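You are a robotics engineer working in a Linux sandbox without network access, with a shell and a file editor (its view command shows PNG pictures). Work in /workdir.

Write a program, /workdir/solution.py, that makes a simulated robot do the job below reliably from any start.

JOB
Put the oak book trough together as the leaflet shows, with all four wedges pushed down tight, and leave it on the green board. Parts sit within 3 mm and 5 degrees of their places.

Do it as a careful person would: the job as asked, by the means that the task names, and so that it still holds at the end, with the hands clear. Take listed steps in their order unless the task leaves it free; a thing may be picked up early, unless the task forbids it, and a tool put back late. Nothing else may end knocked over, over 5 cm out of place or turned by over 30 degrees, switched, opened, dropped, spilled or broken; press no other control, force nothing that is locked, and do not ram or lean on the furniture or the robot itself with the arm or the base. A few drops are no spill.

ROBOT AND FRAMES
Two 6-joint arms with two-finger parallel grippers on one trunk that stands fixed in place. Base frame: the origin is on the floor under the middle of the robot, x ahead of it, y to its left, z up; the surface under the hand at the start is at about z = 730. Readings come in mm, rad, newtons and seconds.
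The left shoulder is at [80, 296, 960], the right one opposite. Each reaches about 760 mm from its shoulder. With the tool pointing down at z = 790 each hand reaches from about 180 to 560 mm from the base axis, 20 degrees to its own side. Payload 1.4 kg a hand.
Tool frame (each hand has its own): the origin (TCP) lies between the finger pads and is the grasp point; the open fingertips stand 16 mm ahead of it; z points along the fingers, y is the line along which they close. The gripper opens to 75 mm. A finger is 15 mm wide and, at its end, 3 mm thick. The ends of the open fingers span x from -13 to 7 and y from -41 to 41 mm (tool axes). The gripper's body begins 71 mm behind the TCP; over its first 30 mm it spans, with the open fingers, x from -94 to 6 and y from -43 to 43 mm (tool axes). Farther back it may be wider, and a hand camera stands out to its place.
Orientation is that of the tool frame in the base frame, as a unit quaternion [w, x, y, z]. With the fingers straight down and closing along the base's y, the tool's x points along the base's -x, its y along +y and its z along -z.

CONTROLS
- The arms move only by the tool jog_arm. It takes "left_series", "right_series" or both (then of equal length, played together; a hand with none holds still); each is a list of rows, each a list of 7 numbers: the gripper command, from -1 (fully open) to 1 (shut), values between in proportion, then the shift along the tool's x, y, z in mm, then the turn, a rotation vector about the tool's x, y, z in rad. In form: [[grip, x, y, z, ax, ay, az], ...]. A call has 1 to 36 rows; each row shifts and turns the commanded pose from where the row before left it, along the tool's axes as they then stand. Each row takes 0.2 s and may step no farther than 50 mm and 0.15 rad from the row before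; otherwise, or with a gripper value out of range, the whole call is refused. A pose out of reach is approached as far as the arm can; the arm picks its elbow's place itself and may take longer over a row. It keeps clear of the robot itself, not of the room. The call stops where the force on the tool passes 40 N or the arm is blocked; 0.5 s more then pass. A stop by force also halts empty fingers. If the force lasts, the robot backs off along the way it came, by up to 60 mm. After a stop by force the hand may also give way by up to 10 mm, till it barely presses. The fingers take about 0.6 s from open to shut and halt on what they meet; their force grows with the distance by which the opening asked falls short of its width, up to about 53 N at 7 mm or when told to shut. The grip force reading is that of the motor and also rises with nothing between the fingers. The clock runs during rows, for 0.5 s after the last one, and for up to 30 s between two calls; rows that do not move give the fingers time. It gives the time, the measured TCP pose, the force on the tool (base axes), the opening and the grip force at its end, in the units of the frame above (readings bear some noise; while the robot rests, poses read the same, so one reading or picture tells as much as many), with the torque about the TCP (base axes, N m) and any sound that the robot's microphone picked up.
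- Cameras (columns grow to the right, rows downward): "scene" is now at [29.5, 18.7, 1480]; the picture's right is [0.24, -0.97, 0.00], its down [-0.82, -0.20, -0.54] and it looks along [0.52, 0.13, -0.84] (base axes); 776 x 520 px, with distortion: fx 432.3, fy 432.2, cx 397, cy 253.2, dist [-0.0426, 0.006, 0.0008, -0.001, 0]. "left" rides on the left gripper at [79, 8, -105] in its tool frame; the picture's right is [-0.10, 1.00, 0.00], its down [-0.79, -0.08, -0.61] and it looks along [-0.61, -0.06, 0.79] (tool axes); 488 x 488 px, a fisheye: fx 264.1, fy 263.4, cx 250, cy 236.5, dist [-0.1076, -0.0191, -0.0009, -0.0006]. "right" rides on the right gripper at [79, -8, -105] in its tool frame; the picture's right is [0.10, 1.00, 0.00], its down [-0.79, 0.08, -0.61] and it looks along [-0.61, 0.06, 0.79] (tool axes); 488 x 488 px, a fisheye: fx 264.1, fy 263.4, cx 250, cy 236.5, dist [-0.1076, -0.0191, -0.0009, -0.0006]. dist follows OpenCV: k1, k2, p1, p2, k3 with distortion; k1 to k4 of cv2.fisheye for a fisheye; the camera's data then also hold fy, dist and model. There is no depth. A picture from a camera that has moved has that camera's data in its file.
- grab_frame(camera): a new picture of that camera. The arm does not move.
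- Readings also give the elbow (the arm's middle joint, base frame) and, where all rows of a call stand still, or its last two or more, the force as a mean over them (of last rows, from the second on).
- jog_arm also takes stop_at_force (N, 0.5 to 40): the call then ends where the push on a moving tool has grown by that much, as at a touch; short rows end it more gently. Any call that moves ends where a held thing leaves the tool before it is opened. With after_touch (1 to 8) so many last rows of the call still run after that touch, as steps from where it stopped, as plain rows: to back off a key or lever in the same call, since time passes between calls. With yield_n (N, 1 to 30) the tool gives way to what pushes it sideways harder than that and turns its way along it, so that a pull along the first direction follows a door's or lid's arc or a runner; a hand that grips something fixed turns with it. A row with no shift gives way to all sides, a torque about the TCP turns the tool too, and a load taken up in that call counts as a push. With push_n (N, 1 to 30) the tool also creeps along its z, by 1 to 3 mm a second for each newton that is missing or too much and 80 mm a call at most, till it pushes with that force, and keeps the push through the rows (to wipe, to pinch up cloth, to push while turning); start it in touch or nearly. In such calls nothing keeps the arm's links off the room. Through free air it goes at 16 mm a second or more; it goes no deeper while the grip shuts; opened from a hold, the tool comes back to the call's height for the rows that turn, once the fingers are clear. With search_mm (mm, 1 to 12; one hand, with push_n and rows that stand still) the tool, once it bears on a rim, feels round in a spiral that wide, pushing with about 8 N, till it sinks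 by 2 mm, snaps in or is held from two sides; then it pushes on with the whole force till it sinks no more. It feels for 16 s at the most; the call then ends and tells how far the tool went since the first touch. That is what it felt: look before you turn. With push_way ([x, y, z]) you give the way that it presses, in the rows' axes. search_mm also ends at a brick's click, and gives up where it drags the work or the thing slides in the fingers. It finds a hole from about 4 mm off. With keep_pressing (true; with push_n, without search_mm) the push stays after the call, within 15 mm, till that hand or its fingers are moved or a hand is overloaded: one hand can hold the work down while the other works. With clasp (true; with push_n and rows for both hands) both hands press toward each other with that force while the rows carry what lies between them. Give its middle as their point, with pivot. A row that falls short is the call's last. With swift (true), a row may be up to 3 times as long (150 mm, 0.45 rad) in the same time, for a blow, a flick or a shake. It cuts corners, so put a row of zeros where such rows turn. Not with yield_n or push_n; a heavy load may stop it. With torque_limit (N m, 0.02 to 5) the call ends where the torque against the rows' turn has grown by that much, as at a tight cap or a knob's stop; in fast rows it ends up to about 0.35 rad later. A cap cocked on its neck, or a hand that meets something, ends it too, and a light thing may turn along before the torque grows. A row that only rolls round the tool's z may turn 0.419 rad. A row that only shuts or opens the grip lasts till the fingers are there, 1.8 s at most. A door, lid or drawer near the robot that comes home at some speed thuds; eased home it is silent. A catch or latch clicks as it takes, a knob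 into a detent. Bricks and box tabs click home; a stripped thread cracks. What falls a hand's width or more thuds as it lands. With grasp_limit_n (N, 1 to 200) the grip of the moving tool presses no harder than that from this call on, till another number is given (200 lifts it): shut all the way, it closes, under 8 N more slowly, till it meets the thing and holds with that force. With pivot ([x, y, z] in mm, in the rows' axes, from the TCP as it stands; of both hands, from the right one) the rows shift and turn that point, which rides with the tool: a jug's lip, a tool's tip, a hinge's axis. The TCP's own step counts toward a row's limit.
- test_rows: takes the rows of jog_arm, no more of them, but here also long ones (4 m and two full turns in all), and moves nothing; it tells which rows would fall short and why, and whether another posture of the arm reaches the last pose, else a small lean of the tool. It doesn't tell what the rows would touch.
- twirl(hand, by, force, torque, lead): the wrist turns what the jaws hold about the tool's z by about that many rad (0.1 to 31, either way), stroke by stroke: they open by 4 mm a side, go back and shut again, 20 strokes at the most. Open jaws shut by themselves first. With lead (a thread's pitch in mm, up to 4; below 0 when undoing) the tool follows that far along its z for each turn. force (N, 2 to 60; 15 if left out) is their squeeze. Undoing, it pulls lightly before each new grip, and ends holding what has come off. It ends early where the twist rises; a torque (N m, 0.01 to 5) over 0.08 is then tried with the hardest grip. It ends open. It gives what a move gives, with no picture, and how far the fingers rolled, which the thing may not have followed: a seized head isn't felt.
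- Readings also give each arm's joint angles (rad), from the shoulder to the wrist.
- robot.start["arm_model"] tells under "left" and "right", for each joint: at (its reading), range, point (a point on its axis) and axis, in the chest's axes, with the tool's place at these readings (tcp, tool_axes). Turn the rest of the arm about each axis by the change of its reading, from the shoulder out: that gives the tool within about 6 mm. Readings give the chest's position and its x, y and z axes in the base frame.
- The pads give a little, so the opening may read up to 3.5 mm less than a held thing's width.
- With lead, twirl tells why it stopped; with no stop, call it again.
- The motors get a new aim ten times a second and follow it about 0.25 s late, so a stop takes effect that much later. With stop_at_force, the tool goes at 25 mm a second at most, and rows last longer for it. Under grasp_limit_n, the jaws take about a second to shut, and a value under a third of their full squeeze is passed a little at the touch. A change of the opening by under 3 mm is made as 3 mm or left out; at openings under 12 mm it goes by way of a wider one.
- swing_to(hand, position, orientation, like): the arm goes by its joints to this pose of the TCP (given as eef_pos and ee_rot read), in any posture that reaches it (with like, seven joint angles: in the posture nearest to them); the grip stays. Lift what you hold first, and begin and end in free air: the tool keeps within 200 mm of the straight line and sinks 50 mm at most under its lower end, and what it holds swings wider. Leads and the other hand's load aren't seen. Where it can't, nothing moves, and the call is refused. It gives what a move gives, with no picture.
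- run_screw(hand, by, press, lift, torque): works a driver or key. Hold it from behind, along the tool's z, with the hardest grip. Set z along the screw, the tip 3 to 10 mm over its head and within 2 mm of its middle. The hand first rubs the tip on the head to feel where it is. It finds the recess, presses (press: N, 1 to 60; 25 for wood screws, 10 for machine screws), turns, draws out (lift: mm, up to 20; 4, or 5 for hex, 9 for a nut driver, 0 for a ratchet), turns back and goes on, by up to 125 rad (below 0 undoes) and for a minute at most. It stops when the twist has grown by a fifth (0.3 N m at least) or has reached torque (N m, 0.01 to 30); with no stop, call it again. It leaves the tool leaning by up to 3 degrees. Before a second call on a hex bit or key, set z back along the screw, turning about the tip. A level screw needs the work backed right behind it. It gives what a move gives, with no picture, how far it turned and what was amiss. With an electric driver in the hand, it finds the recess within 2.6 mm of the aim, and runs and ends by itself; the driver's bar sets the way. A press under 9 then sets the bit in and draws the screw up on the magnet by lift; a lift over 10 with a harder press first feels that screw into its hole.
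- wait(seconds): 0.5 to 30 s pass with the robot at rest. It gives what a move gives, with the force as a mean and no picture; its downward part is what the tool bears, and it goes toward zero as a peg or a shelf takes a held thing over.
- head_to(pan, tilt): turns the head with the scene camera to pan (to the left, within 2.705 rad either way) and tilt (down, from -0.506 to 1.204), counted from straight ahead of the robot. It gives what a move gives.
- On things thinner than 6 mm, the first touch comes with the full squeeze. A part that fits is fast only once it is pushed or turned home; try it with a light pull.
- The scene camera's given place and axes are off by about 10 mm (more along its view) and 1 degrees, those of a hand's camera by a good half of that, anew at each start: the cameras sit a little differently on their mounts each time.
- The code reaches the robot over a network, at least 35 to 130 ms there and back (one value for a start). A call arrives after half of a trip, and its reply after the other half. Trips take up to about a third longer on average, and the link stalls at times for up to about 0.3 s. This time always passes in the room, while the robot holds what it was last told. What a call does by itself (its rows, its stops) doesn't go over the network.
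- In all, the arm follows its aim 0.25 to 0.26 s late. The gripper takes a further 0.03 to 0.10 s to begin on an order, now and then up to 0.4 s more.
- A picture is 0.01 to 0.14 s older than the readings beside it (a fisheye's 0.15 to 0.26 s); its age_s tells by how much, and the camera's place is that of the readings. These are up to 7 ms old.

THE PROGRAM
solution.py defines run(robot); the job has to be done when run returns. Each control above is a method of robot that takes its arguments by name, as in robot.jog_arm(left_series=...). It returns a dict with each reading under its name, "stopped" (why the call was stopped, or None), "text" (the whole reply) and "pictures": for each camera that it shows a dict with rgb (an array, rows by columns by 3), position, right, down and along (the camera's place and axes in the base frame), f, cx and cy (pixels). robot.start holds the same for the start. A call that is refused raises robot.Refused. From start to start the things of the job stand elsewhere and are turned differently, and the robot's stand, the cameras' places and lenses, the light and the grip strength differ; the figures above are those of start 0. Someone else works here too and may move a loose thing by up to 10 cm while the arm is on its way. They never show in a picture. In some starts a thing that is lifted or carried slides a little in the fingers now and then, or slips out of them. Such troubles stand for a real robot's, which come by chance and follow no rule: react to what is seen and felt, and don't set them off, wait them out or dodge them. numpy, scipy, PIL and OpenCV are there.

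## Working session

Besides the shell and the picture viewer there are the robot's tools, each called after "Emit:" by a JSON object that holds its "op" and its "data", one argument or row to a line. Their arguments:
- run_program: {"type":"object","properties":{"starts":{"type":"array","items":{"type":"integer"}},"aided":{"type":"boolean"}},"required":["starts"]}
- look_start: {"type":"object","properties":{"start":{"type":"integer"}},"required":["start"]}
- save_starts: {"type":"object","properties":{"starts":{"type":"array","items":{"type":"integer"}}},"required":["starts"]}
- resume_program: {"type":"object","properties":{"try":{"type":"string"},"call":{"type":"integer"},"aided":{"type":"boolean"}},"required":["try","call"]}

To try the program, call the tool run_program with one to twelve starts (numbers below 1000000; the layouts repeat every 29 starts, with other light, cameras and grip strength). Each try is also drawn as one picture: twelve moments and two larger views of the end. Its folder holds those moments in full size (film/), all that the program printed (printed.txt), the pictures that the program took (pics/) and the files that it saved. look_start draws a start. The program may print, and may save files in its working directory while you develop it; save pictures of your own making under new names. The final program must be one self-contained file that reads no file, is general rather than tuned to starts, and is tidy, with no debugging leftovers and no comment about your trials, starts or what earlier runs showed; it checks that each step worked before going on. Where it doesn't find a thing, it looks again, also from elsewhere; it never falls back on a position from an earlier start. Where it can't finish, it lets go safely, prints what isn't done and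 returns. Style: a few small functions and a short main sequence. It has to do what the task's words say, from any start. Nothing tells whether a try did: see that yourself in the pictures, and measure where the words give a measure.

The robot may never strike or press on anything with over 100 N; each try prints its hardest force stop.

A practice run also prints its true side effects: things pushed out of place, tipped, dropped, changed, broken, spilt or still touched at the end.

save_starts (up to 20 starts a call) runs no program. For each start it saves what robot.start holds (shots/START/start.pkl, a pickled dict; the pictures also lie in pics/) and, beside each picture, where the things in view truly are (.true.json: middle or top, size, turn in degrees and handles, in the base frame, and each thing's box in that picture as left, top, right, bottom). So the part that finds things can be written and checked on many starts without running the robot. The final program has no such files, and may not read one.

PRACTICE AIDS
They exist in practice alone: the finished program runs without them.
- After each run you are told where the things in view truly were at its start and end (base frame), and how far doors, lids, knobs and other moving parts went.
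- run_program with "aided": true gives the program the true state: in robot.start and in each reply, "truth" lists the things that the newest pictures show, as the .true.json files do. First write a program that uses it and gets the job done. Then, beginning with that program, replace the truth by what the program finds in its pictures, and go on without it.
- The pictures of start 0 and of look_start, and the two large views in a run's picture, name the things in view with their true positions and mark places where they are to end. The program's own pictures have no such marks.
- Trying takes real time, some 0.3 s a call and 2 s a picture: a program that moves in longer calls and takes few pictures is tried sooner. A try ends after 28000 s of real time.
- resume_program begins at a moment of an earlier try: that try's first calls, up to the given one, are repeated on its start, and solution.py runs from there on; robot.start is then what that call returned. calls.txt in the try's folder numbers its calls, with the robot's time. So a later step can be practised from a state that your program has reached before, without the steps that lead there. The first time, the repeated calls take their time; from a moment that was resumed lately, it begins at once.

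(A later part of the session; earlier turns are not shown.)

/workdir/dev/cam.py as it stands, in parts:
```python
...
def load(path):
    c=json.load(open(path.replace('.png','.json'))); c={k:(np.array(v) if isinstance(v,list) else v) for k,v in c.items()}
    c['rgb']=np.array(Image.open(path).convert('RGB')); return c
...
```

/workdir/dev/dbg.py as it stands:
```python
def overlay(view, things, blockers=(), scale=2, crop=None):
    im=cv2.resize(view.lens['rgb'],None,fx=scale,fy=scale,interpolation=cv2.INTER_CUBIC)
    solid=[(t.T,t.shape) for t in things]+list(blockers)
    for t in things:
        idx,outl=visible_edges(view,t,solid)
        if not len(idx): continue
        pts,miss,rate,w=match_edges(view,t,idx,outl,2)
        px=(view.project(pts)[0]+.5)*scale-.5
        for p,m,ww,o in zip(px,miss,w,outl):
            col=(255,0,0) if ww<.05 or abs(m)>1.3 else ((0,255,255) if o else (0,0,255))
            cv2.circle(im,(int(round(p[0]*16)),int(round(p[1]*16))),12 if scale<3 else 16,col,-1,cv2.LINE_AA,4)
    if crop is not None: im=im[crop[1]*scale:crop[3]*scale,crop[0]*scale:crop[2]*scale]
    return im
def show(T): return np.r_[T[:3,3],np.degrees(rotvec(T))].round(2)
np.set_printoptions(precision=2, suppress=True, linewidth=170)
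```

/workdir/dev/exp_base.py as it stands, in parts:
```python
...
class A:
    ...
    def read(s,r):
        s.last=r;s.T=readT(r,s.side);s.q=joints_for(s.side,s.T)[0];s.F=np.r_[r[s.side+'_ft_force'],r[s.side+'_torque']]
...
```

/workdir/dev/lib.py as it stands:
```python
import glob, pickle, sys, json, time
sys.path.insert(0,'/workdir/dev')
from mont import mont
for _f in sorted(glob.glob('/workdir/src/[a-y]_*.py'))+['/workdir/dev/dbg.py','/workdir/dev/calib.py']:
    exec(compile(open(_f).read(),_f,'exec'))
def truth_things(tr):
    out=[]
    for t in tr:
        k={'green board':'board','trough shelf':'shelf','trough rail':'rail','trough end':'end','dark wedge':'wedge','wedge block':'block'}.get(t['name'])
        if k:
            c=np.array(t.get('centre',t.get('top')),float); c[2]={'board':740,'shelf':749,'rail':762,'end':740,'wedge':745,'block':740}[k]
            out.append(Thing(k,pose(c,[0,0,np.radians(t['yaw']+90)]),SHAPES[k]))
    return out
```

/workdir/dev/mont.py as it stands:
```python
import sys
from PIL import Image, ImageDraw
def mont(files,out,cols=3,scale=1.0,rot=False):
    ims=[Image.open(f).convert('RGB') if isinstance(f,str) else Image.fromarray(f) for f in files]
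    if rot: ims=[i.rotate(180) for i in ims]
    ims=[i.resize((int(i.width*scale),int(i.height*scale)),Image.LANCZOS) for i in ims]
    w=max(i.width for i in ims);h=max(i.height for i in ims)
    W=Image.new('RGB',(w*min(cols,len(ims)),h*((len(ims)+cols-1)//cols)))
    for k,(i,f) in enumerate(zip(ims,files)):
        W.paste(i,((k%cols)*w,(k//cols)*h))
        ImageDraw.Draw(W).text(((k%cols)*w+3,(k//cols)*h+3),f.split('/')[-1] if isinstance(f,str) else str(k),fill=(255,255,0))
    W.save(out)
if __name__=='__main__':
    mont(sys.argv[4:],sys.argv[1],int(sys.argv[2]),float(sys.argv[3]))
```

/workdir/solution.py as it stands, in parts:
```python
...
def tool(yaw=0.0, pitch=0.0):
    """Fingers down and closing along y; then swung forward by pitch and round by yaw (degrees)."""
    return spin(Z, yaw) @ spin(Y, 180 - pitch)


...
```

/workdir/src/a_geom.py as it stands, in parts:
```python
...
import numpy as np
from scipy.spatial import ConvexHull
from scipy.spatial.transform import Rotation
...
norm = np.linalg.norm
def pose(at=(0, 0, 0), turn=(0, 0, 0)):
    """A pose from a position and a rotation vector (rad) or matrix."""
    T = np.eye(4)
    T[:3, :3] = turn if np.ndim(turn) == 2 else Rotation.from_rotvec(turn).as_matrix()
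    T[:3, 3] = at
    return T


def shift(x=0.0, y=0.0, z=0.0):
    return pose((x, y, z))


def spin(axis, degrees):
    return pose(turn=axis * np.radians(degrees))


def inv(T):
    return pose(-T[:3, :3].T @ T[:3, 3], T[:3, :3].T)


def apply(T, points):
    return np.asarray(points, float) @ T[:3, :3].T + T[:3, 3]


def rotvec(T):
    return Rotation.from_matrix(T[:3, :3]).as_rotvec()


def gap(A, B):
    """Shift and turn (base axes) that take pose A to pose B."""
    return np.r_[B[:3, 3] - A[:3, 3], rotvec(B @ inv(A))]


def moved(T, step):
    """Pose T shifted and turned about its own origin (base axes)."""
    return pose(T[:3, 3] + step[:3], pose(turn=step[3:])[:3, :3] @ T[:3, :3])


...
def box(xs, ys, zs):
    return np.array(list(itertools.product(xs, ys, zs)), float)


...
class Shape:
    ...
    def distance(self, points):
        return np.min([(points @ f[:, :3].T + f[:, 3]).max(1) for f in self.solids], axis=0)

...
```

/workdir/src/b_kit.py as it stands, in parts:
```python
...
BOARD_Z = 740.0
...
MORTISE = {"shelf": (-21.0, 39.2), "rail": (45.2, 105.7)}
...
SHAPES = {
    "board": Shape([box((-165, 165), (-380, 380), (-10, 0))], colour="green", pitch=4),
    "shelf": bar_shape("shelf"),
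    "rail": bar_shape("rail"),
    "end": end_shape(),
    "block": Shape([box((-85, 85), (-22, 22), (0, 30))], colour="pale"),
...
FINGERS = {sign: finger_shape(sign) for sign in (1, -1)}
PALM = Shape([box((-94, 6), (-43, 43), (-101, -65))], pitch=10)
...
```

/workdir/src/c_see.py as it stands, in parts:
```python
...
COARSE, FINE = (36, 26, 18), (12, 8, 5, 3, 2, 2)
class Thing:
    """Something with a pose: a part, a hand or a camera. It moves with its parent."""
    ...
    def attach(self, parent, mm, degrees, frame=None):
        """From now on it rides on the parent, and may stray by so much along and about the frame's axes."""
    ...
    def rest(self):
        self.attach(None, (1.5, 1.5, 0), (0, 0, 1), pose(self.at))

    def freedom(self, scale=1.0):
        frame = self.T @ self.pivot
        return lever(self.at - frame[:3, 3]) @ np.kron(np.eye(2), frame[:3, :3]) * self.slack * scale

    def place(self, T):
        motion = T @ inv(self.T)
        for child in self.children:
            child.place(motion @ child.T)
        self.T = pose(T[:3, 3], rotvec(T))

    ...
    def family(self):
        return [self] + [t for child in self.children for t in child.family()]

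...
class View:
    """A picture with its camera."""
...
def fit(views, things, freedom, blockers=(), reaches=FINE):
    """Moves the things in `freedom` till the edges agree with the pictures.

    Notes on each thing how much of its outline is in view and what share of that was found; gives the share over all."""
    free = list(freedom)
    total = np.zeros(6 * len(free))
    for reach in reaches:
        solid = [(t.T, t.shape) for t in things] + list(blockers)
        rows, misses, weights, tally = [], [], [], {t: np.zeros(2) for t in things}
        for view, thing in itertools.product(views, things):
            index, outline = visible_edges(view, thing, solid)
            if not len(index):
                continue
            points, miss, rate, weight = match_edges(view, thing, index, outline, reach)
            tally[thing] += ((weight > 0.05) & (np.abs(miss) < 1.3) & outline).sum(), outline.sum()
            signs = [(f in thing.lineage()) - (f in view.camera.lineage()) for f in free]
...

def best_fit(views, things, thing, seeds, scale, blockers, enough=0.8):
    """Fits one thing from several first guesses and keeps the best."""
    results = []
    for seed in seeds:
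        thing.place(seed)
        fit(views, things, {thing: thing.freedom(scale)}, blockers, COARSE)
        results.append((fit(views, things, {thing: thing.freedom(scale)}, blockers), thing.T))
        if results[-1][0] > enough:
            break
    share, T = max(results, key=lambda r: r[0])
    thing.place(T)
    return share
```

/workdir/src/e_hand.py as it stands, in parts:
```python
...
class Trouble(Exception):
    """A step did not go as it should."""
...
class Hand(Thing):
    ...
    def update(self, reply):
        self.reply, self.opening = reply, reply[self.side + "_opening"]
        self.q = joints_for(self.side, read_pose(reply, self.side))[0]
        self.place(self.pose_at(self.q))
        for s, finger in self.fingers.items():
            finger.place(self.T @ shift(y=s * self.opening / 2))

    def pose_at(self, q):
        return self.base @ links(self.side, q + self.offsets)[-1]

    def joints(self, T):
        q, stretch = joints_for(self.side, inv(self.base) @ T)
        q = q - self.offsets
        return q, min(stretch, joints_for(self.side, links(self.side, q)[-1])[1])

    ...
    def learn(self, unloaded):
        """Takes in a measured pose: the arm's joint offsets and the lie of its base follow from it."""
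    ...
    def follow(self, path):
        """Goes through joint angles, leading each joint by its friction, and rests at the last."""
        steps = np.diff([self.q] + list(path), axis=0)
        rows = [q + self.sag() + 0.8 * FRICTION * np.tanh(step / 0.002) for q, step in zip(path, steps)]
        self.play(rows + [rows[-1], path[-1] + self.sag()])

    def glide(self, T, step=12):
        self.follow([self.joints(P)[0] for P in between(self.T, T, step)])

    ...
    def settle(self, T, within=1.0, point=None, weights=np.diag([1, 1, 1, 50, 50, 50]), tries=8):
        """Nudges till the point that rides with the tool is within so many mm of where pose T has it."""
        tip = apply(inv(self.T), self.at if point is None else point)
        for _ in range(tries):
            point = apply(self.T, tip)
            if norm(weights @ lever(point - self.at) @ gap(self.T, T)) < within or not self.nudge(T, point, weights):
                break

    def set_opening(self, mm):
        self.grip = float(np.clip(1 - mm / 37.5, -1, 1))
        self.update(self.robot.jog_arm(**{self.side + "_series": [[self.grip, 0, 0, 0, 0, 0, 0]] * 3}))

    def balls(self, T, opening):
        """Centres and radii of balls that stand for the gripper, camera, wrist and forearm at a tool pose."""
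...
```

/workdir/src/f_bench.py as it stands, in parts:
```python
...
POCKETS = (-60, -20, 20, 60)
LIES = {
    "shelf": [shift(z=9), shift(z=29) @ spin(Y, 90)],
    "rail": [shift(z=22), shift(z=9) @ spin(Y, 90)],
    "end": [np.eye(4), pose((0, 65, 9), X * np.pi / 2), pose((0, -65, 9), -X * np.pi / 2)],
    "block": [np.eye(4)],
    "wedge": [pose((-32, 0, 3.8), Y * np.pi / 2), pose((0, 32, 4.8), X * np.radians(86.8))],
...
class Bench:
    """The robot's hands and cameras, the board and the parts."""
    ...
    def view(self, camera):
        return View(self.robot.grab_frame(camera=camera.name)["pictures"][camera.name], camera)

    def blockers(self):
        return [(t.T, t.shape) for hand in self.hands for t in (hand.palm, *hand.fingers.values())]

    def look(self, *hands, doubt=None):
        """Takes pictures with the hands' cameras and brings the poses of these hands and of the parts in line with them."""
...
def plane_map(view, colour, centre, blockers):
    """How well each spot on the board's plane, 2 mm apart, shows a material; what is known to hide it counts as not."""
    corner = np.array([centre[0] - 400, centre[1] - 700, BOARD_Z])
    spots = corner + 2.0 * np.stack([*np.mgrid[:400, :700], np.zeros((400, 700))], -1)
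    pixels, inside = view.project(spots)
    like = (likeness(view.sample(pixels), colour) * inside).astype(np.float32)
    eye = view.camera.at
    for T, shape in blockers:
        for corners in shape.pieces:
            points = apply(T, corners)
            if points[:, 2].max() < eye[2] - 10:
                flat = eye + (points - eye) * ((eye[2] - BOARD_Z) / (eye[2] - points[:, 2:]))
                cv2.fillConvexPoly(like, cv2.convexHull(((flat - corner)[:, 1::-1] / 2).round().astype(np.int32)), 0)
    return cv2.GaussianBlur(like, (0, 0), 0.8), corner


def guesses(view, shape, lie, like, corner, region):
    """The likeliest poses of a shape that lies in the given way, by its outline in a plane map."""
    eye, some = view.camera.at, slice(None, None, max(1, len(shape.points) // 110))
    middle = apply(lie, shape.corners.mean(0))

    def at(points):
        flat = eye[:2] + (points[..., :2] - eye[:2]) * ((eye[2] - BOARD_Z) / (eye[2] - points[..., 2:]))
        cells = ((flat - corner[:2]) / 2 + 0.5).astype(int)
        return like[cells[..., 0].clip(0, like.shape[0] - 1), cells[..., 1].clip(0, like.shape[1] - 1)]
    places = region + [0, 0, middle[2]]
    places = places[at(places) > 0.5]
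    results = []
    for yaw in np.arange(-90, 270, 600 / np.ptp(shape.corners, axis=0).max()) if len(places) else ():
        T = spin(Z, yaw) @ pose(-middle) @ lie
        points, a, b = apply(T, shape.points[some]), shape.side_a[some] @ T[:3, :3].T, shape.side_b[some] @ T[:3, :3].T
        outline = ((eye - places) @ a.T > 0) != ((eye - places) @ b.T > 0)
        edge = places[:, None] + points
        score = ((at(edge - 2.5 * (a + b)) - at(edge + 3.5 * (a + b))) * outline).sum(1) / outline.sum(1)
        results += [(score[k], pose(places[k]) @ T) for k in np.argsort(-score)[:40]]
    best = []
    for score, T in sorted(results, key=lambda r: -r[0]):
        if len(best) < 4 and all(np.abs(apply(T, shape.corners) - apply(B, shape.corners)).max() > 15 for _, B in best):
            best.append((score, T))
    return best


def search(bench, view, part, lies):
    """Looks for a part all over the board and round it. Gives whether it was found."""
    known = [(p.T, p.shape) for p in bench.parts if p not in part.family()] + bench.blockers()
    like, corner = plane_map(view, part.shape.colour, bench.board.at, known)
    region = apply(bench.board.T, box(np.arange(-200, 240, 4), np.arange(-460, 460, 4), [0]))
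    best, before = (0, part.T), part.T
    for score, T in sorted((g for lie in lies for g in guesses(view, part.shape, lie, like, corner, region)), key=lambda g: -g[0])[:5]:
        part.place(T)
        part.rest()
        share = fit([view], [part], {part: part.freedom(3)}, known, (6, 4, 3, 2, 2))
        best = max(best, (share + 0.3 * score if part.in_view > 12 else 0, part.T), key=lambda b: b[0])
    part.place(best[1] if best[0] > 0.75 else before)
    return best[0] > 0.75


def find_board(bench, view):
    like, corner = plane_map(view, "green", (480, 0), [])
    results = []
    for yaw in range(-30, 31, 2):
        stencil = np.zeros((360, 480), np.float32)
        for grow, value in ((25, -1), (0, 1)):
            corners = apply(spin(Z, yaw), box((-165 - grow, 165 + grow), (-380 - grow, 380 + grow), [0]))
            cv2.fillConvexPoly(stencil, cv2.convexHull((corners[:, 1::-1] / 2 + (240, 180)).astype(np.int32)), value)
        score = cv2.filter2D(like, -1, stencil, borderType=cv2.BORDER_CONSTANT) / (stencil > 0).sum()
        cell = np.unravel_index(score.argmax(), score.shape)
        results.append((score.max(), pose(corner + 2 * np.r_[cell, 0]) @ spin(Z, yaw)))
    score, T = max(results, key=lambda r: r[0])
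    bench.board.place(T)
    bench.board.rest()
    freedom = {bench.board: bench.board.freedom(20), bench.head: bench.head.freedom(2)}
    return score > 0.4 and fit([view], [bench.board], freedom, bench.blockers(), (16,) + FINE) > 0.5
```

```bash
cd /workdir; python3 - <<'E'
s=open('src/f_bench.py').read()
a=s.index('def guesses'); b=s.index('def find_board')
s=s[:a]+'''def guesses(view, shape, lie, like, corner, region):
    """The likeliest poses of a shape that lies in the given way, by its outline in a plane map."""
    eye, some = view.camera.at, slice(None, None, max(1, len(shape.points) // 110))
    middle = apply(lie, shape.corners.mean(0))

    def at(points, values=like):
        flat = eye[:2] + (points[..., :2] - eye[:2]) * ((eye[2] - BOARD_Z) / (eye[2] - points[..., 2:]))
        cells = ((flat - corner[:2]) / 2 + 0.5).astype(int)
        return values[cells[..., 0].clip(0, like.shape[0] - 1), cells[..., 1].clip(0, like.shape[1] - 1)]
    places = region + [0, 0, middle[2]]
    places = places[(at(places) > 0.5) & (at(places, cv2.blur(like, (61, 61))) < 0.85)]
    results = []
    for yaw in np.arange(0, 360, 600 / np.ptp(shape.corners, axis=0).max()):
        T = spin(Z, yaw) @ pose(-middle) @ lie
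        likely = places[at(places[:, None] + 0.8 * apply(T, shape.corners[::2])).mean(1) > 0.6]
        points, a, b = apply(T, shape.points[some]), shape.side_a[some] @ T[:3, :3].T, shape.side_b[some] @ T[:3, :3].T
        outline = ((eye - likely) @ a.T > 0) != ((eye - likely) @ b.T > 0)
        edge = likely[:, None] + points
        score = ((at(edge - 2.5 * (a + b)) - at(edge + 3.5 * (a + b))) * outline).sum(1) / outline.sum(1)
        results += [(score[k], pose(likely[k]) @ T) for k in np.argsort(-score)[:20]]
    best = []
    for score, T in sorted(results, key=lambda r: -r[0])[:200]:
        if len(best) < 4 and all(np.abs(apply(T, shape.corners) - apply(B, shape.corners)).max() > 15 for _, B in best):
            best.append((score, T))
    return best


def search(bench, view, part, lies):
    """Looks for a part all over the board and round it. Gives whether it was found."""
    known = [(p.T, p.shape) for p in bench.parts if p not in part.family()] + bench.blockers()
    like, corner = plane_map(view, part.shape.colour, bench.board.at, known)
    region = apply(bench.board.T, box(np.arange(-200, 240, 4), np.arange(-460, 460, 4), [0]))
    best, before = (0, part.T), part.T
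    for score, T in sorted((g for lie in lies for g in guesses(view, part.shape, lie, like, corner, region)), key=lambda g: -g[0])[:5]:
        part.place(T)
        part.rest()
        share = fit([view], [part], {part: part.freedom(3)}, known, (6, 4, 3, 2, 2))
        best = max(best, (share + score if part.in_view > 12 else 0, part.T), key=lambda b: b[0])
    part.place(best[1] if best[0] > 0.7 else before)
    part.score = best[0]
    return best[0] > 0.7


'''+s[b:]
open('src/f_bench.py','w').write(s)
E
cat > /tmp/c.py <<'E'
import sys; sys.path.insert(0,'/workdir/dev')
from lib import *
B=pickle.load(open('dev/boards.pkl','rb'))
class Rb: pass
ims=[]
for n in (4,21,33,5,16,22,25,36):
    r=Rb(); r.start=pickle.load(open(f'shots/{n}/start.pkl','rb')); b=Bench(r); v=View(r.start['pictures']['scene'],b.head)
    t=time.time(); ok=find_board(b,v); o=[]
    for k in ('shelf','rail','block','end','end','end','rail','block'):
        p=Thing(k,np.eye(4),SHAPES[k]); ok=search(b,v,p,LIES[k][:1]); o.append('%s %.2f'%(k,p.score))
        if ok: b.parts.append(p)
    fr={p:p.freedom(2) for p in b.parts}; fr[b.head]=b.head.freedom(2); fr[b.board]=b.board.freedom(5)
    sh=fit([v],[b.board]+b.parts,fr,b.blockers(),(5,3,2,2))
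    print(n,o,'%.1fs'%(time.time()-t),'%.2f'%sh,np.array([p.found for p in b.parts])); print('   ',np.array([show(inv(b.board.T)@p.T)[:2] for p in b.parts]).ravel())
    if n in (4,33): ims.append(overlay(v,[b.board]+b.parts,b.blockers(),3,(200,200,640,450)))
mont(ims,'/tmp/m.png',1)
E
python3 /tmp/c.py
```

```text
4 ['shelf 1.79', 'rail 1.71', 'block 1.46', 'end 1.42', 'end 1.41', 'end 0.62', 'rail 1.05', 'block 0.99'] 43.3s 0.86 [1.   0.98 0.95 0.9  0.89 0.6  0.6 ]
    [  32.94    0.15 -108.9     0.2    -2.9  -336.5    27.69  246.15   27.79 -246.13  172.19 -112.5   186.1   180.12]
21 ['shelf 1.79', 'rail 1.67', 'block 1.72', 'end 1.43', 'end 1.40', 'end 0.74', 'rail 0.89', 'block 0.95'] 37.6s 0.89 [1.   1.   0.98 0.95 0.89 0.54 0.66 0.55]
    [  32.92    0.62 -109.27    0.28   -2.92 -335.88   27.53  246.57   28.1  -245.79  237.05  175.93  193.19  -47.13  186.79 -176.3 ]
33 ['shelf 1.50', 'rail 1.71', 'block 1.42', 'end 1.40', 'end 1.29', 'end 0.53', 'rail 1.01', 'block 1.03'] 24.5s 0.82 [0.9  0.97 0.89 0.87 0.91 0.6  0.58]
    [  32.84    0.26 -108.69    0.41   -2.7  -336.55   27.81 -246.01   27.64  246.37  171.97 -127.5   226.54    8.25]
5 ['shelf 0.65', 'rail 1.64', 'block 1.20', 'end 1.37', 'end 0.74', 'end 0.60', 'rail 0.79', 'block 1.42'] 27.4s 0.69 [0.91 0.68 0.88 0.39 0.5  0.91]
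    [-108.43    0.87   34.84  -74.53   28.   -245.65  -16.6   238.13 -190.71 -156.7    -2.39 -336.23]
16 ['shelf 0.67', 'rail 1.65', 'block 1.62', 'end 1.46', 'end 1.20', 'end 0.52', 'rail 0.87', 'block 1.10'] 24.2s 0.83 [0.98 0.91 0.94 0.8  0.59 0.56]
    [-109.27    1.07   -2.74 -335.94   27.15 -245.34   26.64  246.37  173.39  -55.68   28.2   -37.48]
22 ['shelf 0.66', 'rail 1.38', 'block 1.03', 'end 1.43', 'end 0.62', 'end 0.62', 'rail 0.75', 'block 0.96'] 19.5s 0.64 [0.9  0.49 0.9  0.44 0.51]
    [-109.15    1.47   30.5   -72.51   27.5  -245.35 -200.8  -196.04  186.6  -118.65]
25 ['shelf 0.65', 'rail 1.37', 'block 1.30', 'end 1.45', 'end 0.92', 'end 0.56', 'rail 0.86', 'block 1.37'] 29.9s 0.71 [0.91 0.69 0.93 0.55 0.49 0.88]
    [-109.39    1.01   30.42  -25.33   27.42 -245.81  -11.92  240.21  173.87 -132.18   -3.23 -336.42]
36 ['shelf 0.89', 'rail 1.76', 'block 1.52', 'end 1.42', 'end 1.03', 'end 0.51', 'rail 0.60', 'block 1.04'] 21.8s 0.80 [0.53 0.99 0.95 0.9  0.69 0.5 ]
    [ 193.83 -108.62 -108.82    0.9    -3.05 -336.23   27.79 -245.72   27.41  246.47   32.6   -75.16]
```

View /tmp/m.png

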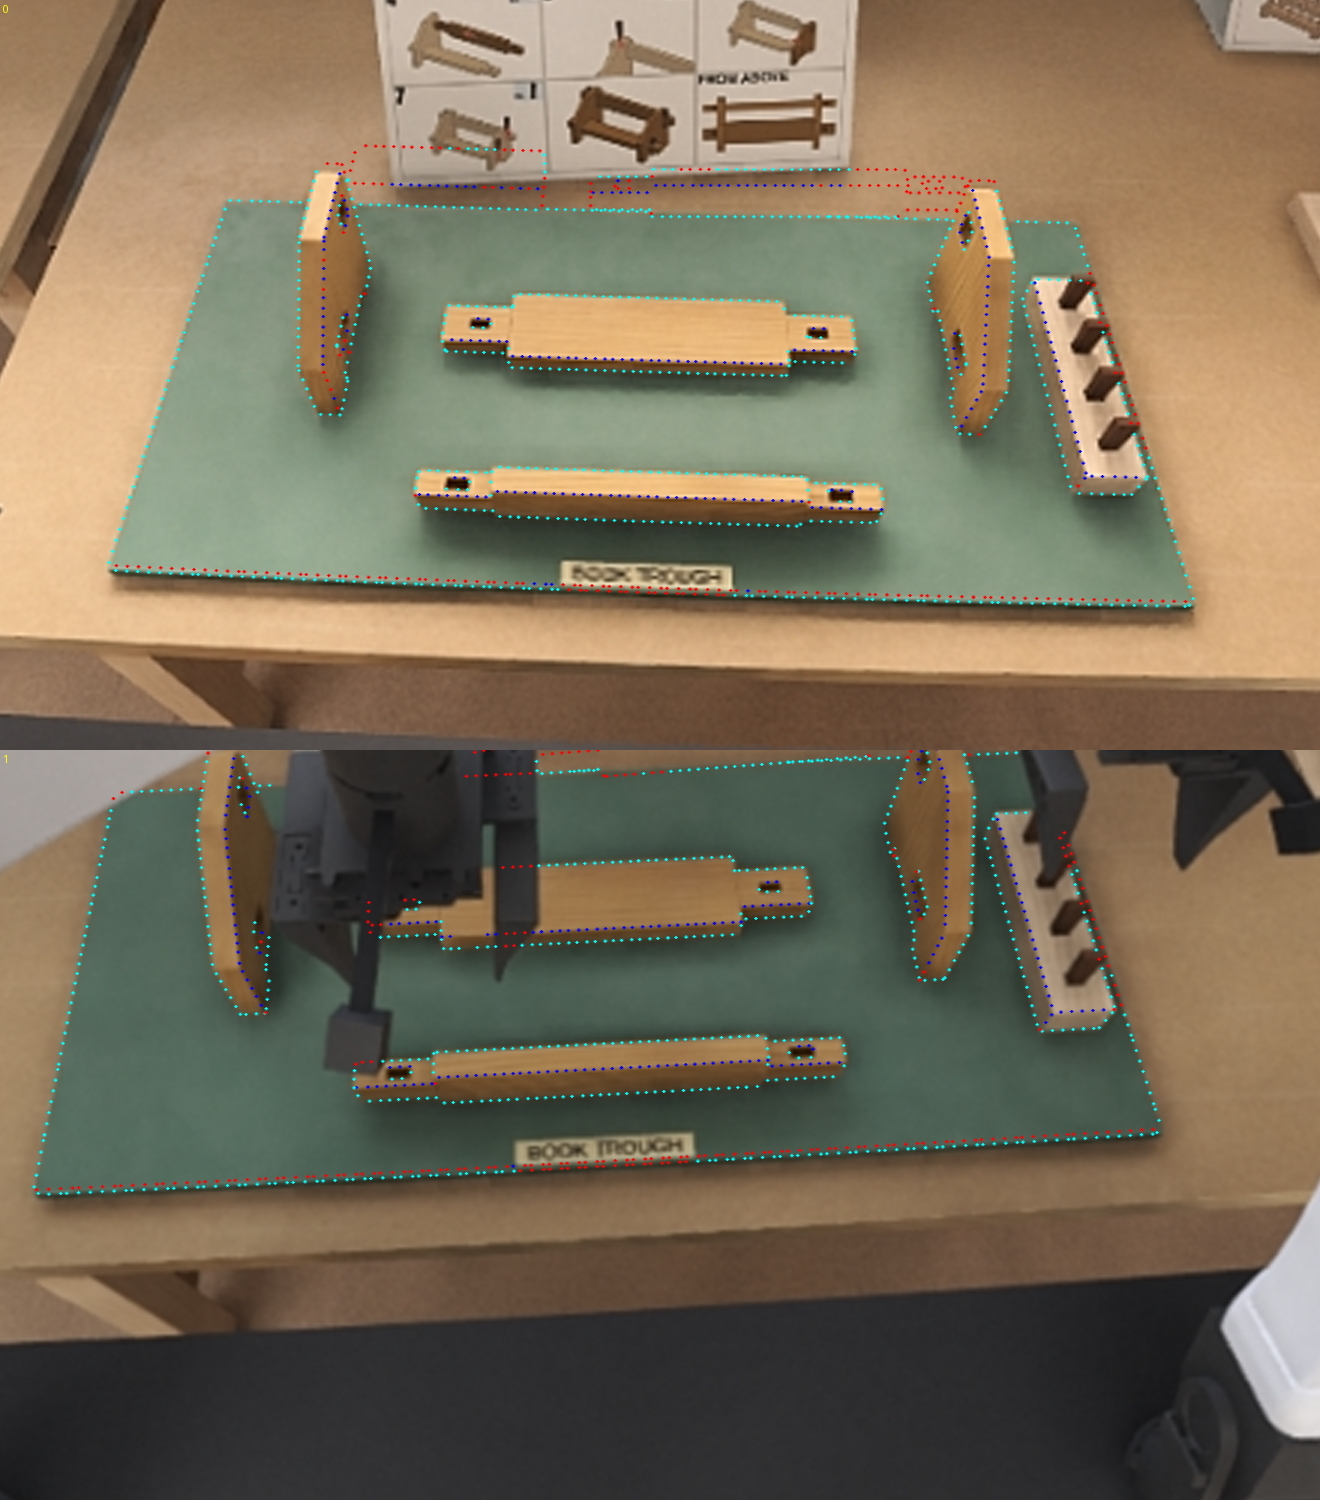

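```bash
cd /workdir; python3 - <<'E'
s=open('src/f_bench.py').read()
s=s.replace("box(np.arange(-200, 240, 4), np.arange(-460, 460, 4), [0])","box(np.arange(-168, 170, 4), np.arange(-400, 402, 4), [0])")
s=s.replace("best[0] > 0.7","best[0] > 1.1").replace("    part.score = best[0]\n","")
s+='''

def calibrate_camera(bench, hand, view):
    """Finds how the camera sits on the gripper from the fingers in its picture."""
    seeds = [hand.T @ pose(off) @ inv(hand.T) @ hand.camera.T for off in (0 * X, 7 * X, -7 * X, 7 * Z, -7 * Z, 6 * Y, -6 * Y)]
    return best_fit([view], list(hand.fingers.values()), hand.camera, seeds, 1, [(hand.palm.T, PALM)], enough=0.92)


def locate_hand(bench, hand):
    """Finds the hand's true pose from the board and the parts, with no good first guess."""
    view = bench.view(hand.camera)
    if calibrate_camera(bench, hand, view) < 0.6:
        return False
    turns = [np.zeros(3)] + [s * 0.07 * axis for axis in (Y, X, Z) for s in (1, -1)]
    seeds = [moved(hand.T, np.r_[0, 0, 0, turn]) for turn in turns]
    if best_fit([view], [bench.board] + bench.parts, hand, seeds, 2.5, []) < 0.6:
        return False
    hand.learn(True)
    return True
'''
open('src/f_bench.py','w').write(s)
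s=open('src/b_kit.py').read()
s=s.replace("(-380, 380), (-10, 0))","(-380, 380), (-1, 0))")
open('src/b_kit.py','w').write(s)
s=open('src/c_see.py').read()
s=s.replace('''def best_fit(views, things, thing, seeds, scale, blockers, enough=0.8):''','''def best_fit(views, things, thing, seeds, scale, blockers, enough=0.85):''')
s=s.replace('''        solid = [(t.T, t.shape) for t in things] + list(blockers)''','''        solid = [(t.T, t.shape) for t in [*things, *blockers]]''')
open('src/c_see.py','w').write(s)
s=open('src/f_bench.py').read()
s=s.replace('''        return [(t.T, t.shape) for hand in self.hands for t in (hand.palm, *hand.fingers.values())]''','''        return [t for hand in self.hands for t in (hand.palm, *hand.fingers.values())]''')
s=s.replace('''    for T, shape in blockers:
        for corners in shape.pieces:
            points = apply(T, corners)''','''    for thing in blockers:
        for corners in thing.shape.pieces:
            points = apply(thing.T, corners)''')
s=s.replace("known = [(p.T, p.shape) for p in bench.parts if p not in part.family()] + bench.blockers()","known = [p for p in bench.parts if p not in part.family()] + bench.blockers()")
s=s.replace("[(hand.palm.T, PALM)]","[hand.palm]").replace("hand, seeds, 2.5, [])","hand, seeds, 2.5, bench.blockers())")
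open('src/f_bench.py','w').write(s)
s=open('dev/dbg.py').read()
s=s.replace("solid=[(t.T,t.shape) for t in things]+list(blockers)","solid=[(t.T,t.shape) for t in [*things,*blockers]]")
open('dev/dbg.py','w').write(s)
E
cat > src/g_move.py <<'E'


# ---------------------------------------------------------------- moving about


def clearance(bench, hand, T, opening=None, skip=(), alone=False):
    """The smallest gap (mm) between anything else and the hand with what it carries, at tool pose T."""
    centres, radii = hand.balls(T, hand.opening if opening is None else opening)
    carried = [p for p in bench.parts if p in hand.family()]
    for part in carried:
        points = apply(T @ inv(hand.T) @ part.T, part.shape.points[::7])
        centres, radii = np.vstack([centres, points]), np.r_[radii, np.zeros(len(points))]
    gaps = [(centres[:, 2] - radii).min() - BOARD_Z]
    gaps += [(p.shape.distance(apply(inv(p.T), centres)) - radii).min() for p in bench.parts if p not in carried and p not in skip]
    if not alone:
        other = bench.right if hand is bench.left else bench.left
        theirs, their_radii = other.balls(other.T, other.opening)
        gaps.append((cdist(centres, theirs) - radii[:, None] - their_radii).min() - 5)
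    return min(gaps)


def lifted(hand, T, height, inward):
    """Pose T at another height, drawn in toward the arm's foot by at least `inward` and as far as its reach needs."""
    toward = np.r_[(60, 300 * hand.sign) - T[:2, 3], 0]
    for mm in range(inward, 300, 15):
        P = pose(toward / norm(toward) * mm + Z * (height - T[2, 3])) @ T
        if hand.joints(P)[1] > 0.06:
            return P
    return T


def travel(bench, hand, goal):
    """Takes the hand to a pose by the lowest way that is free."""
    if hand.joints(goal)[1] < 0:
        raise Trouble(f"the {hand.name} cannot reach its place")
    ends = [(P[:3, 3], clearance(bench, hand, P)) for P in (hand.T, goal)]
    routes = []
    for rise, inward in ((None, 0), (0, 0), (30, 0), (60, 0), (100, 0), (150, 0), (60, 90), (120, 90), (200, 0), (180, 150)):
        stops = [] if rise is None else [lifted(hand, P, max(hand.at[2], goal[2, 3]) + rise, inward) for P in (hand.T, goal)]
        path = [hand.q]
        for q in (hand.joints(P)[0] for P in stops + [goal]):
            change = gap(hand.pose_at(path[-1]), hand.pose_at(q))
            count = int(max(norm(change[:3]) / 25, norm(change[3:]) / 0.09, np.abs(q - path[-1]).max() / 0.08)) + 1
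            path += list(np.linspace(path[-1], q, count + 1)[1:])
        poses = [hand.pose_at(q) for q in path]
        want = [min(20, *(c + 0.3 * norm(P[:3, 3] - at) - 2 for at, c in ends)) for P in poses]
        routes.append((min(clearance(bench, hand, P) - w for P, w in zip(poses, want)), path[1:]))
        if routes[-1][0] >= 0:
            break
    spare, path = max(routes, key=lambda r: r[0])
    if spare < -12:
        raise Trouble(f"the {hand.name} has no free way")
    hand.follow(path)


def park(bench, hand):
    travel(bench, hand, shift(290, 440 * hand.sign, 1000) @ tool(-45 * hand.sign, 25))


def survey(bench):
    """Finds the board, the parts and the hands."""
    for hand in bench.hands:
        hand.glide(shift(z=1000 - hand.at[2]) @ hand.T, 25)
        park(bench, hand)
    view = bench.view(bench.head)
    if not find_board(bench, view):
        raise Trouble("the green board was not found")
    for name in ("shelf", "rail", "end", "end", "block"):
        part = Thing(name, np.eye(4), SHAPES[name])
        if not search(bench, view, part, LIES[name][:1]):
            raise Trouble(f"a {name} was not found")
        bench.parts.append(part)
    bench.shelf, bench.rail, *ends, bench.block = bench.parts
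    bench.ends = sorted(ends, key=lambda end: -end.at[1])
    for part in (bench.shelf, bench.rail, bench.block):
        if part.T[1, 1] < 0:
            part.place(part.T @ spin(Z, 180))
    bench.wedges = [Thing("wedge", bench.block.T @ shift(x, 0, 5), SHAPES["wedge"]) for x in POCKETS]
    for wedge in bench.wedges:
        wedge.attach(bench.block, (0.3, 0.5, 0.2), (1.5, 0.7, 1), wedge.T @ shift(z=15))
    bench.parts += bench.wedges
    things = [bench.board] + bench.parts
    fit([view], things, {t: t.freedom(2) for t in things + [bench.head]}, bench.blockers(), FINE[2:])
    for hand in bench.hands:
        if not locate_hand(bench, hand):
            raise Trouble(f"the {hand.name}'s camera does not make out the board")


# ---------------------------------------------------------------- taking and letting go


def off_by(hand, T):
    miss = gap(hand.T, T)
    return norm(np.r_[miss[:3], 50 * miss[3:]])


def take(bench, hand, part, grasp, width, room=15):
    """Closes the hand on a part; `grasp` is the tool's pose in the part's axes."""
    hand.set_opening(width + 2 * room)
    travel(bench, hand, part.T @ grasp @ shift(z=-75))
    for back in (35, 0, 0, 0, 0):
        bench.look(hand)
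        if part.found < 0.55:
            raise Trouble(f"the {part.name} is not where it was")
        goal = part.T @ grasp @ shift(z=-back)
        if off_by(hand, goal) < 1.5:
            break
        if off_by(hand, goal) > 12:
            hand.glide(goal @ shift(z=-4))
        hand.settle(goal, 1.0 if back == 0 else 2.5)
    hand.set_opening(0)
    if abs(hand.opening + 1.5 - width) > 3.5:
        raise Trouble(f"the {hand.name} missed the {part.name}")
    hand.load = part
    part.attach(hand, (1.5, 0.5, 1.5), (0.7, 1.5, 0.7), hand.T)
    bench.look(hand, doubt={part: 3})


def carry_to(hand, part, T):
    """The tool pose that brings a held part to pose T."""
    return T @ inv(part.T) @ hand.T
E
sed -i 's/^from scipy.spatial import ConvexHull/from scipy.spatial import ConvexHull\nfrom scipy.spatial.distance import cdist/' src/a_geom.py
cat > dev/hooks.py <<'E'


# ======== DEV HOOKS
import pickle, time as _time
_count=[0]; _calls=[0]
_look=Bench.look; _view=Bench.view; _views=[]
def _v(self,camera):
    v=_view(self,camera); _views.append(v); return v
Bench.view=_v
_LOG=open('log.txt','w')
def log(*a): print(*a,file=_LOG,flush=True)
def _dump(self,tag=''):
    for v in _views:
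        im=overlay(v,[self.board]+self.parts,self.blockers(),2)
        if v.fisheye: im=im[::-1,::-1]
        cv2.imwrite('v%03d_%s.jpg'%(_count[0],v.camera.name),im[:,:,::-1],[1,88])
    _views.clear(); _count[0]+=1
def _l(self,*hands,**k):
    b={h:h.T for h in self.hands}; s=_look(self,*hands,**k)
    log('look',_count[0],'t=%.0f'%max(h.reply['time_s'] for h in self.hands),'%.2f'%s,*[h.side[0]+str((gap(b[h],h.T)*[1,1,1,57,57,57]).round(1)) for h in hands],' '.join('%s%.2f/%d'%(p.name[0],p.found,p.in_view) for p in self.parts if p.in_view>10))
    _dump(self); return s
Bench.look=_l
def checkpoint(bench,name):
    r=bench.robot; bench.robot=None
    for h in bench.hands: h.robot=None
    class P(pickle.Pickler):
        def persistent_id(s,o):
            if isinstance(o,Shape): return [k for k,v in {**SHAPES,**FINGERS,'palm':PALM}.items() if v is o][0],
            if o is Thing or o is Hand or o is Bench: return None
    import io; f=io.BytesIO()
    objs=[bench]+[t for h in bench.hands for t in h.family() if t not in bench.parts]+bench.parts+[bench.board,bench.head]
    shapes={**SHAPES,**FINGERS,'palm':PALM}
    def enc(x):
        if isinstance(x,(Thing,Bench)): return ('@o',[i for i,o in enumerate(objs) if o is x][0])
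        if isinstance(x,Shape): return ('@s',[k for k,v in shapes.items() if v is x][0])
        if isinstance(x,(list,tuple)): return type(x)(enc(y) for y in x)
        if isinstance(x,dict): return {k:enc(v) for k,v in x.items() if k not in('pictures','text','truth')}
        return x
    pickle.dump([(type(o).__name__,enc(o.__dict__)) for o in objs],open('cp_%s.pkl'%name,'wb'))
    bench.robot=r
    for h in bench.hands: h.robot=r
    log('checkpoint',name,'t=',max(h.reply['time_s'] for h in bench.hands))
def restore(robot,blob):
    import base64
    data=pickle.loads(base64.b64decode(blob)); objs=[object.__new__(globals()[n]) for n,_ in data]
    shapes={**SHAPES,**FINGERS,'palm':PALM}
    def dec(x):
        if isinstance(x,tuple) and len(x)==2 and isinstance(x[0],str) and x[0] in('@o','@s'): return objs[x[1]] if x[0]=='@o' else shapes[x[1]]
        if isinstance(x,(list,tuple)): return type(x)(dec(y) for y in x)
        if isinstance(x,dict): return {k:dec(v) for k,v in x.items()}
        return x
    for o,(_,d) in zip(objs,data): o.__dict__.update(dec(d))
    b=objs[0]; b.robot=robot
    for h in b.hands: h.robot=robot
    return b
E
cat > dev/build.py <<'E'
import sys,glob,base64
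# build.py [test.py [checkpoint.pkl]] ; no args: the clean final program
src=''.join(open(f).read() for f in sorted(glob.glob('/workdir/src/[a-z]_*.py')))
if len(sys.argv)>1:
    src+='\n'+open('/workdir/dev/dbg.py').read()+open('/workdir/dev/hooks.py').read()
    if len(sys.argv)>2: src+='\nBLOB=%r\n'%base64.b64encode(open(sys.argv[2],'rb').read())
    src+=open(sys.argv[1]).read()
open('/workdir/solution.py','w').write(src); compile(src,'solution.py','exec')
E
cat > /tmp/t1.py <<'E'
def run(robot):
    b=Bench(robot); L,R=b.hands
    survey(b); _dump(b)
    for p in b.parts: log(p.name,show(inv(b.board.T)@p.T))
    end=b.ends[0]
    take(b,L,end,shift(-25,0,88)@tool(0,35),18)
    site=b.board.T@shift(-15,40)
    goal=site@shift(y=119)
    L.glide(shift(z=15)@L.T); b.look(L); log('inhand',show(inv(end.T)@L.T),L.opening)
    travel(b,L,shift(z=15)@carry_to(L,end,goal)); b.look(L); log('inhand',show(inv(end.T)@L.T))
    L.settle(shift(z=6)@carry_to(L,end,goal)); b.look(L); log('end',show(inv(goal)@end.T))
    L.glide(shift(z=-8)@carry_to(L,end,goal)); b.look(L); log('end',show(inv(goal)@end.T),L.reply['left_ft_force'])
    take(b,R,b.shelf,shift(0,-25,9)@tool(90,30),58)
    R.glide(shift(z=30)@R.T); b.look(R); log('inhand',show(inv(b.shelf.T)@R.T),R.opening)
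    home=lambda d: end.T@shift(MORTISE['shelf'][0],-119-d,MORTISE['shelf'][1])
    travel(b,R,carry_to(R,b.shelf,home(70))); b.look(L,R); log('inhand',show(inv(b.shelf.T)@R.T))
    checkpoint(b,'pre')
    def rel(): return np.r_[apply(inv(home(0))@b.shelf.T,(0,164,0))-(0,164,0),np.degrees(rotvec(inv(home(0))@b.shelf.T))]
    for d in (62,58,57,54,51,48):
        R.settle(carry_to(R,b.shelf,home(d)),.7,apply(b.shelf.T,(0,164,0)),tries=6); p=rel(); b.look(L,R); log('d',d,p,rel(),R.reply['right_ft_force'],L.reply['left_ft_force'])
    for d in (35,20,5,-10,-25):
        R.glide(carry_to(R,b.shelf,home(d)),5); p=rel(); b.look(L,R); log('d',d,p,rel(),R.reply['right_ft_force'],L.reply['left_ft_force'],show(inv(goal)@end.T),R.reply['text'][-100:] if 'sound' in R.reply['text'] else '')
    checkpoint(b,'in')
E
python3 dev/build.py /tmp/t1.py
```

```text
(no output)
```

Emit:
{"op": "run_program", "data": {
  "starts": [4],
  "aided": true
}}

```text
start 4: the program crashed; ended at 36 s after 10 calls; force stops 0; side effects: none; picture: runs/011_start4/film.png
truly, at the start (base frame, mm): green board top [444.0, -24.0, 740.0], turned -90.0 degrees; trough shelf middle [479.0, -24.0, 749.0], turned -90.0 degrees; trough rail middle [339.0, -24.0, 762.0], turned -90.0 degrees; trough end middle [475.0, 221.0, 808.0], turned -90.0 degrees; dark wedge middle [384.0, -359.0, 777.0], turned -90.0 degrees; dark wedge middle [424.0, -359.0, 777.0], turned -90.0 degrees; trough end middle [474.0, -269.0, 808.0], turned -90.0 degrees; dark wedge middle [464.0, -359.0, 777.0], turned -90.0 degrees; dark wedge middle [504.0, -359.0, 777.0], turned -90.0 degrees; wedge block middle [444.0, -359.0, 755.0], turned -90.0 degrees; split spindle middle [564.0, -635.0,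 812.0], turned -90.0 degrees; turned knob middle [575.0, -712.0, 923.0], turned -90.0 degrees; split spindle middle [616.0, -635.0, 812.0], turned 10.0 degrees; spindle middle [575.0, -760.0, 826.0], turned -90.0 degrees; spindle block middle [590.0, -635.0, 741.0], turned -90.0 degrees; top rail middle [575.0, -830.0, 896.0], turned -90.0 degrees
truly, at the end (base frame, mm): green board top [444.0, -24.0, 740.0], turned -90.0 degrees; trough shelf middle [479.0, -24.0, 749.0], turned -90.0 degrees; trough rail middle [339.0, -24.0, 762.0], turned -90.0 degrees; trough end middle [475.0, 221.0, 808.0], turned -90.0 degrees; dark wedge middle [384.0, -359.0, 777.0], turned -90.0 degrees; dark wedge middle [424.0, -359.0, 777.0], turned -90.0 degrees; trough end middle [474.0, -269.0, 808.0], turned -90.0 degrees; dark wedge middle [464.0, -359.0, 777.0], turned -90.0 degrees; dark wedge middle [504.0, -359.0, 777.0], turned -90.0 degrees; book trough parts board middle [444.0, -24.0, 735.0], turned -90.0 degrees; wedge block middle [444.0, -359.0, 755.0], turned -90.0 degrees; split spindle middle [564.0, -635.0, 812.0], turned -90.0 degrees; book trough leaflet middle [749.0, 7.0, 863.0], turned -85.0 degrees; turned knob middle [575.0, -712.0, 923.0], turned -90.0 degrees; split spindle middle [616.0, -635.0, 812.0], turned 10.0 degrees; spindle block middle [590.0, -635.0, 741.0], turned -90.0 degrees
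Traceback (most recent call last):
  File "solution.py", line 904, in run
    take(b,L,end,shift(-25,0,88)@tool(0,35),18)
    ~~~~^^^^^^^^^^^^^^^^^^^^^^^^^^^^^^^^^^^^^^^
  File "solution.py", line 810, in take
    raise Trouble(f"the {part.name} is not where it was")
<run_path>.Trouble: the end is not where it was
```

```bash
cd /workdir; d=$(ls -d runs/* | tail -1); echo $d; cat $d/log.txt | cut -c1-220
```

```text
runs/011_start4
shelf [34.99  0.17  9.    0.    0.   -0.01]
rail [-105.82    0.34   22.      0.      0.     -0.03]
end [  30.06 -245.53    0.      0.      0.     -0.2 ]
end [ 30.15 245.74   0.     0.     0.     0.26]
block [  -0.3  -335.88    0.      0.      0.     -0.04]
wedge [ -60.3  -335.86    4.99   -0.03   -0.13    0.01]
wedge [ -20.31 -335.95    4.99   -0.28   -0.09   -0.01]
wedge [  19.71 -335.87    5.     -0.04   -0.03   -0.02]
wedge [  59.71 -335.9     5.     -0.17    0.04   -0.  ]
look 1 t=36 0.78 l[ -1.1 -12.    2.   -1.   -1.3  -0.2] s0.99/171 r0.80/50 e1.00/40 e0.37/186
```

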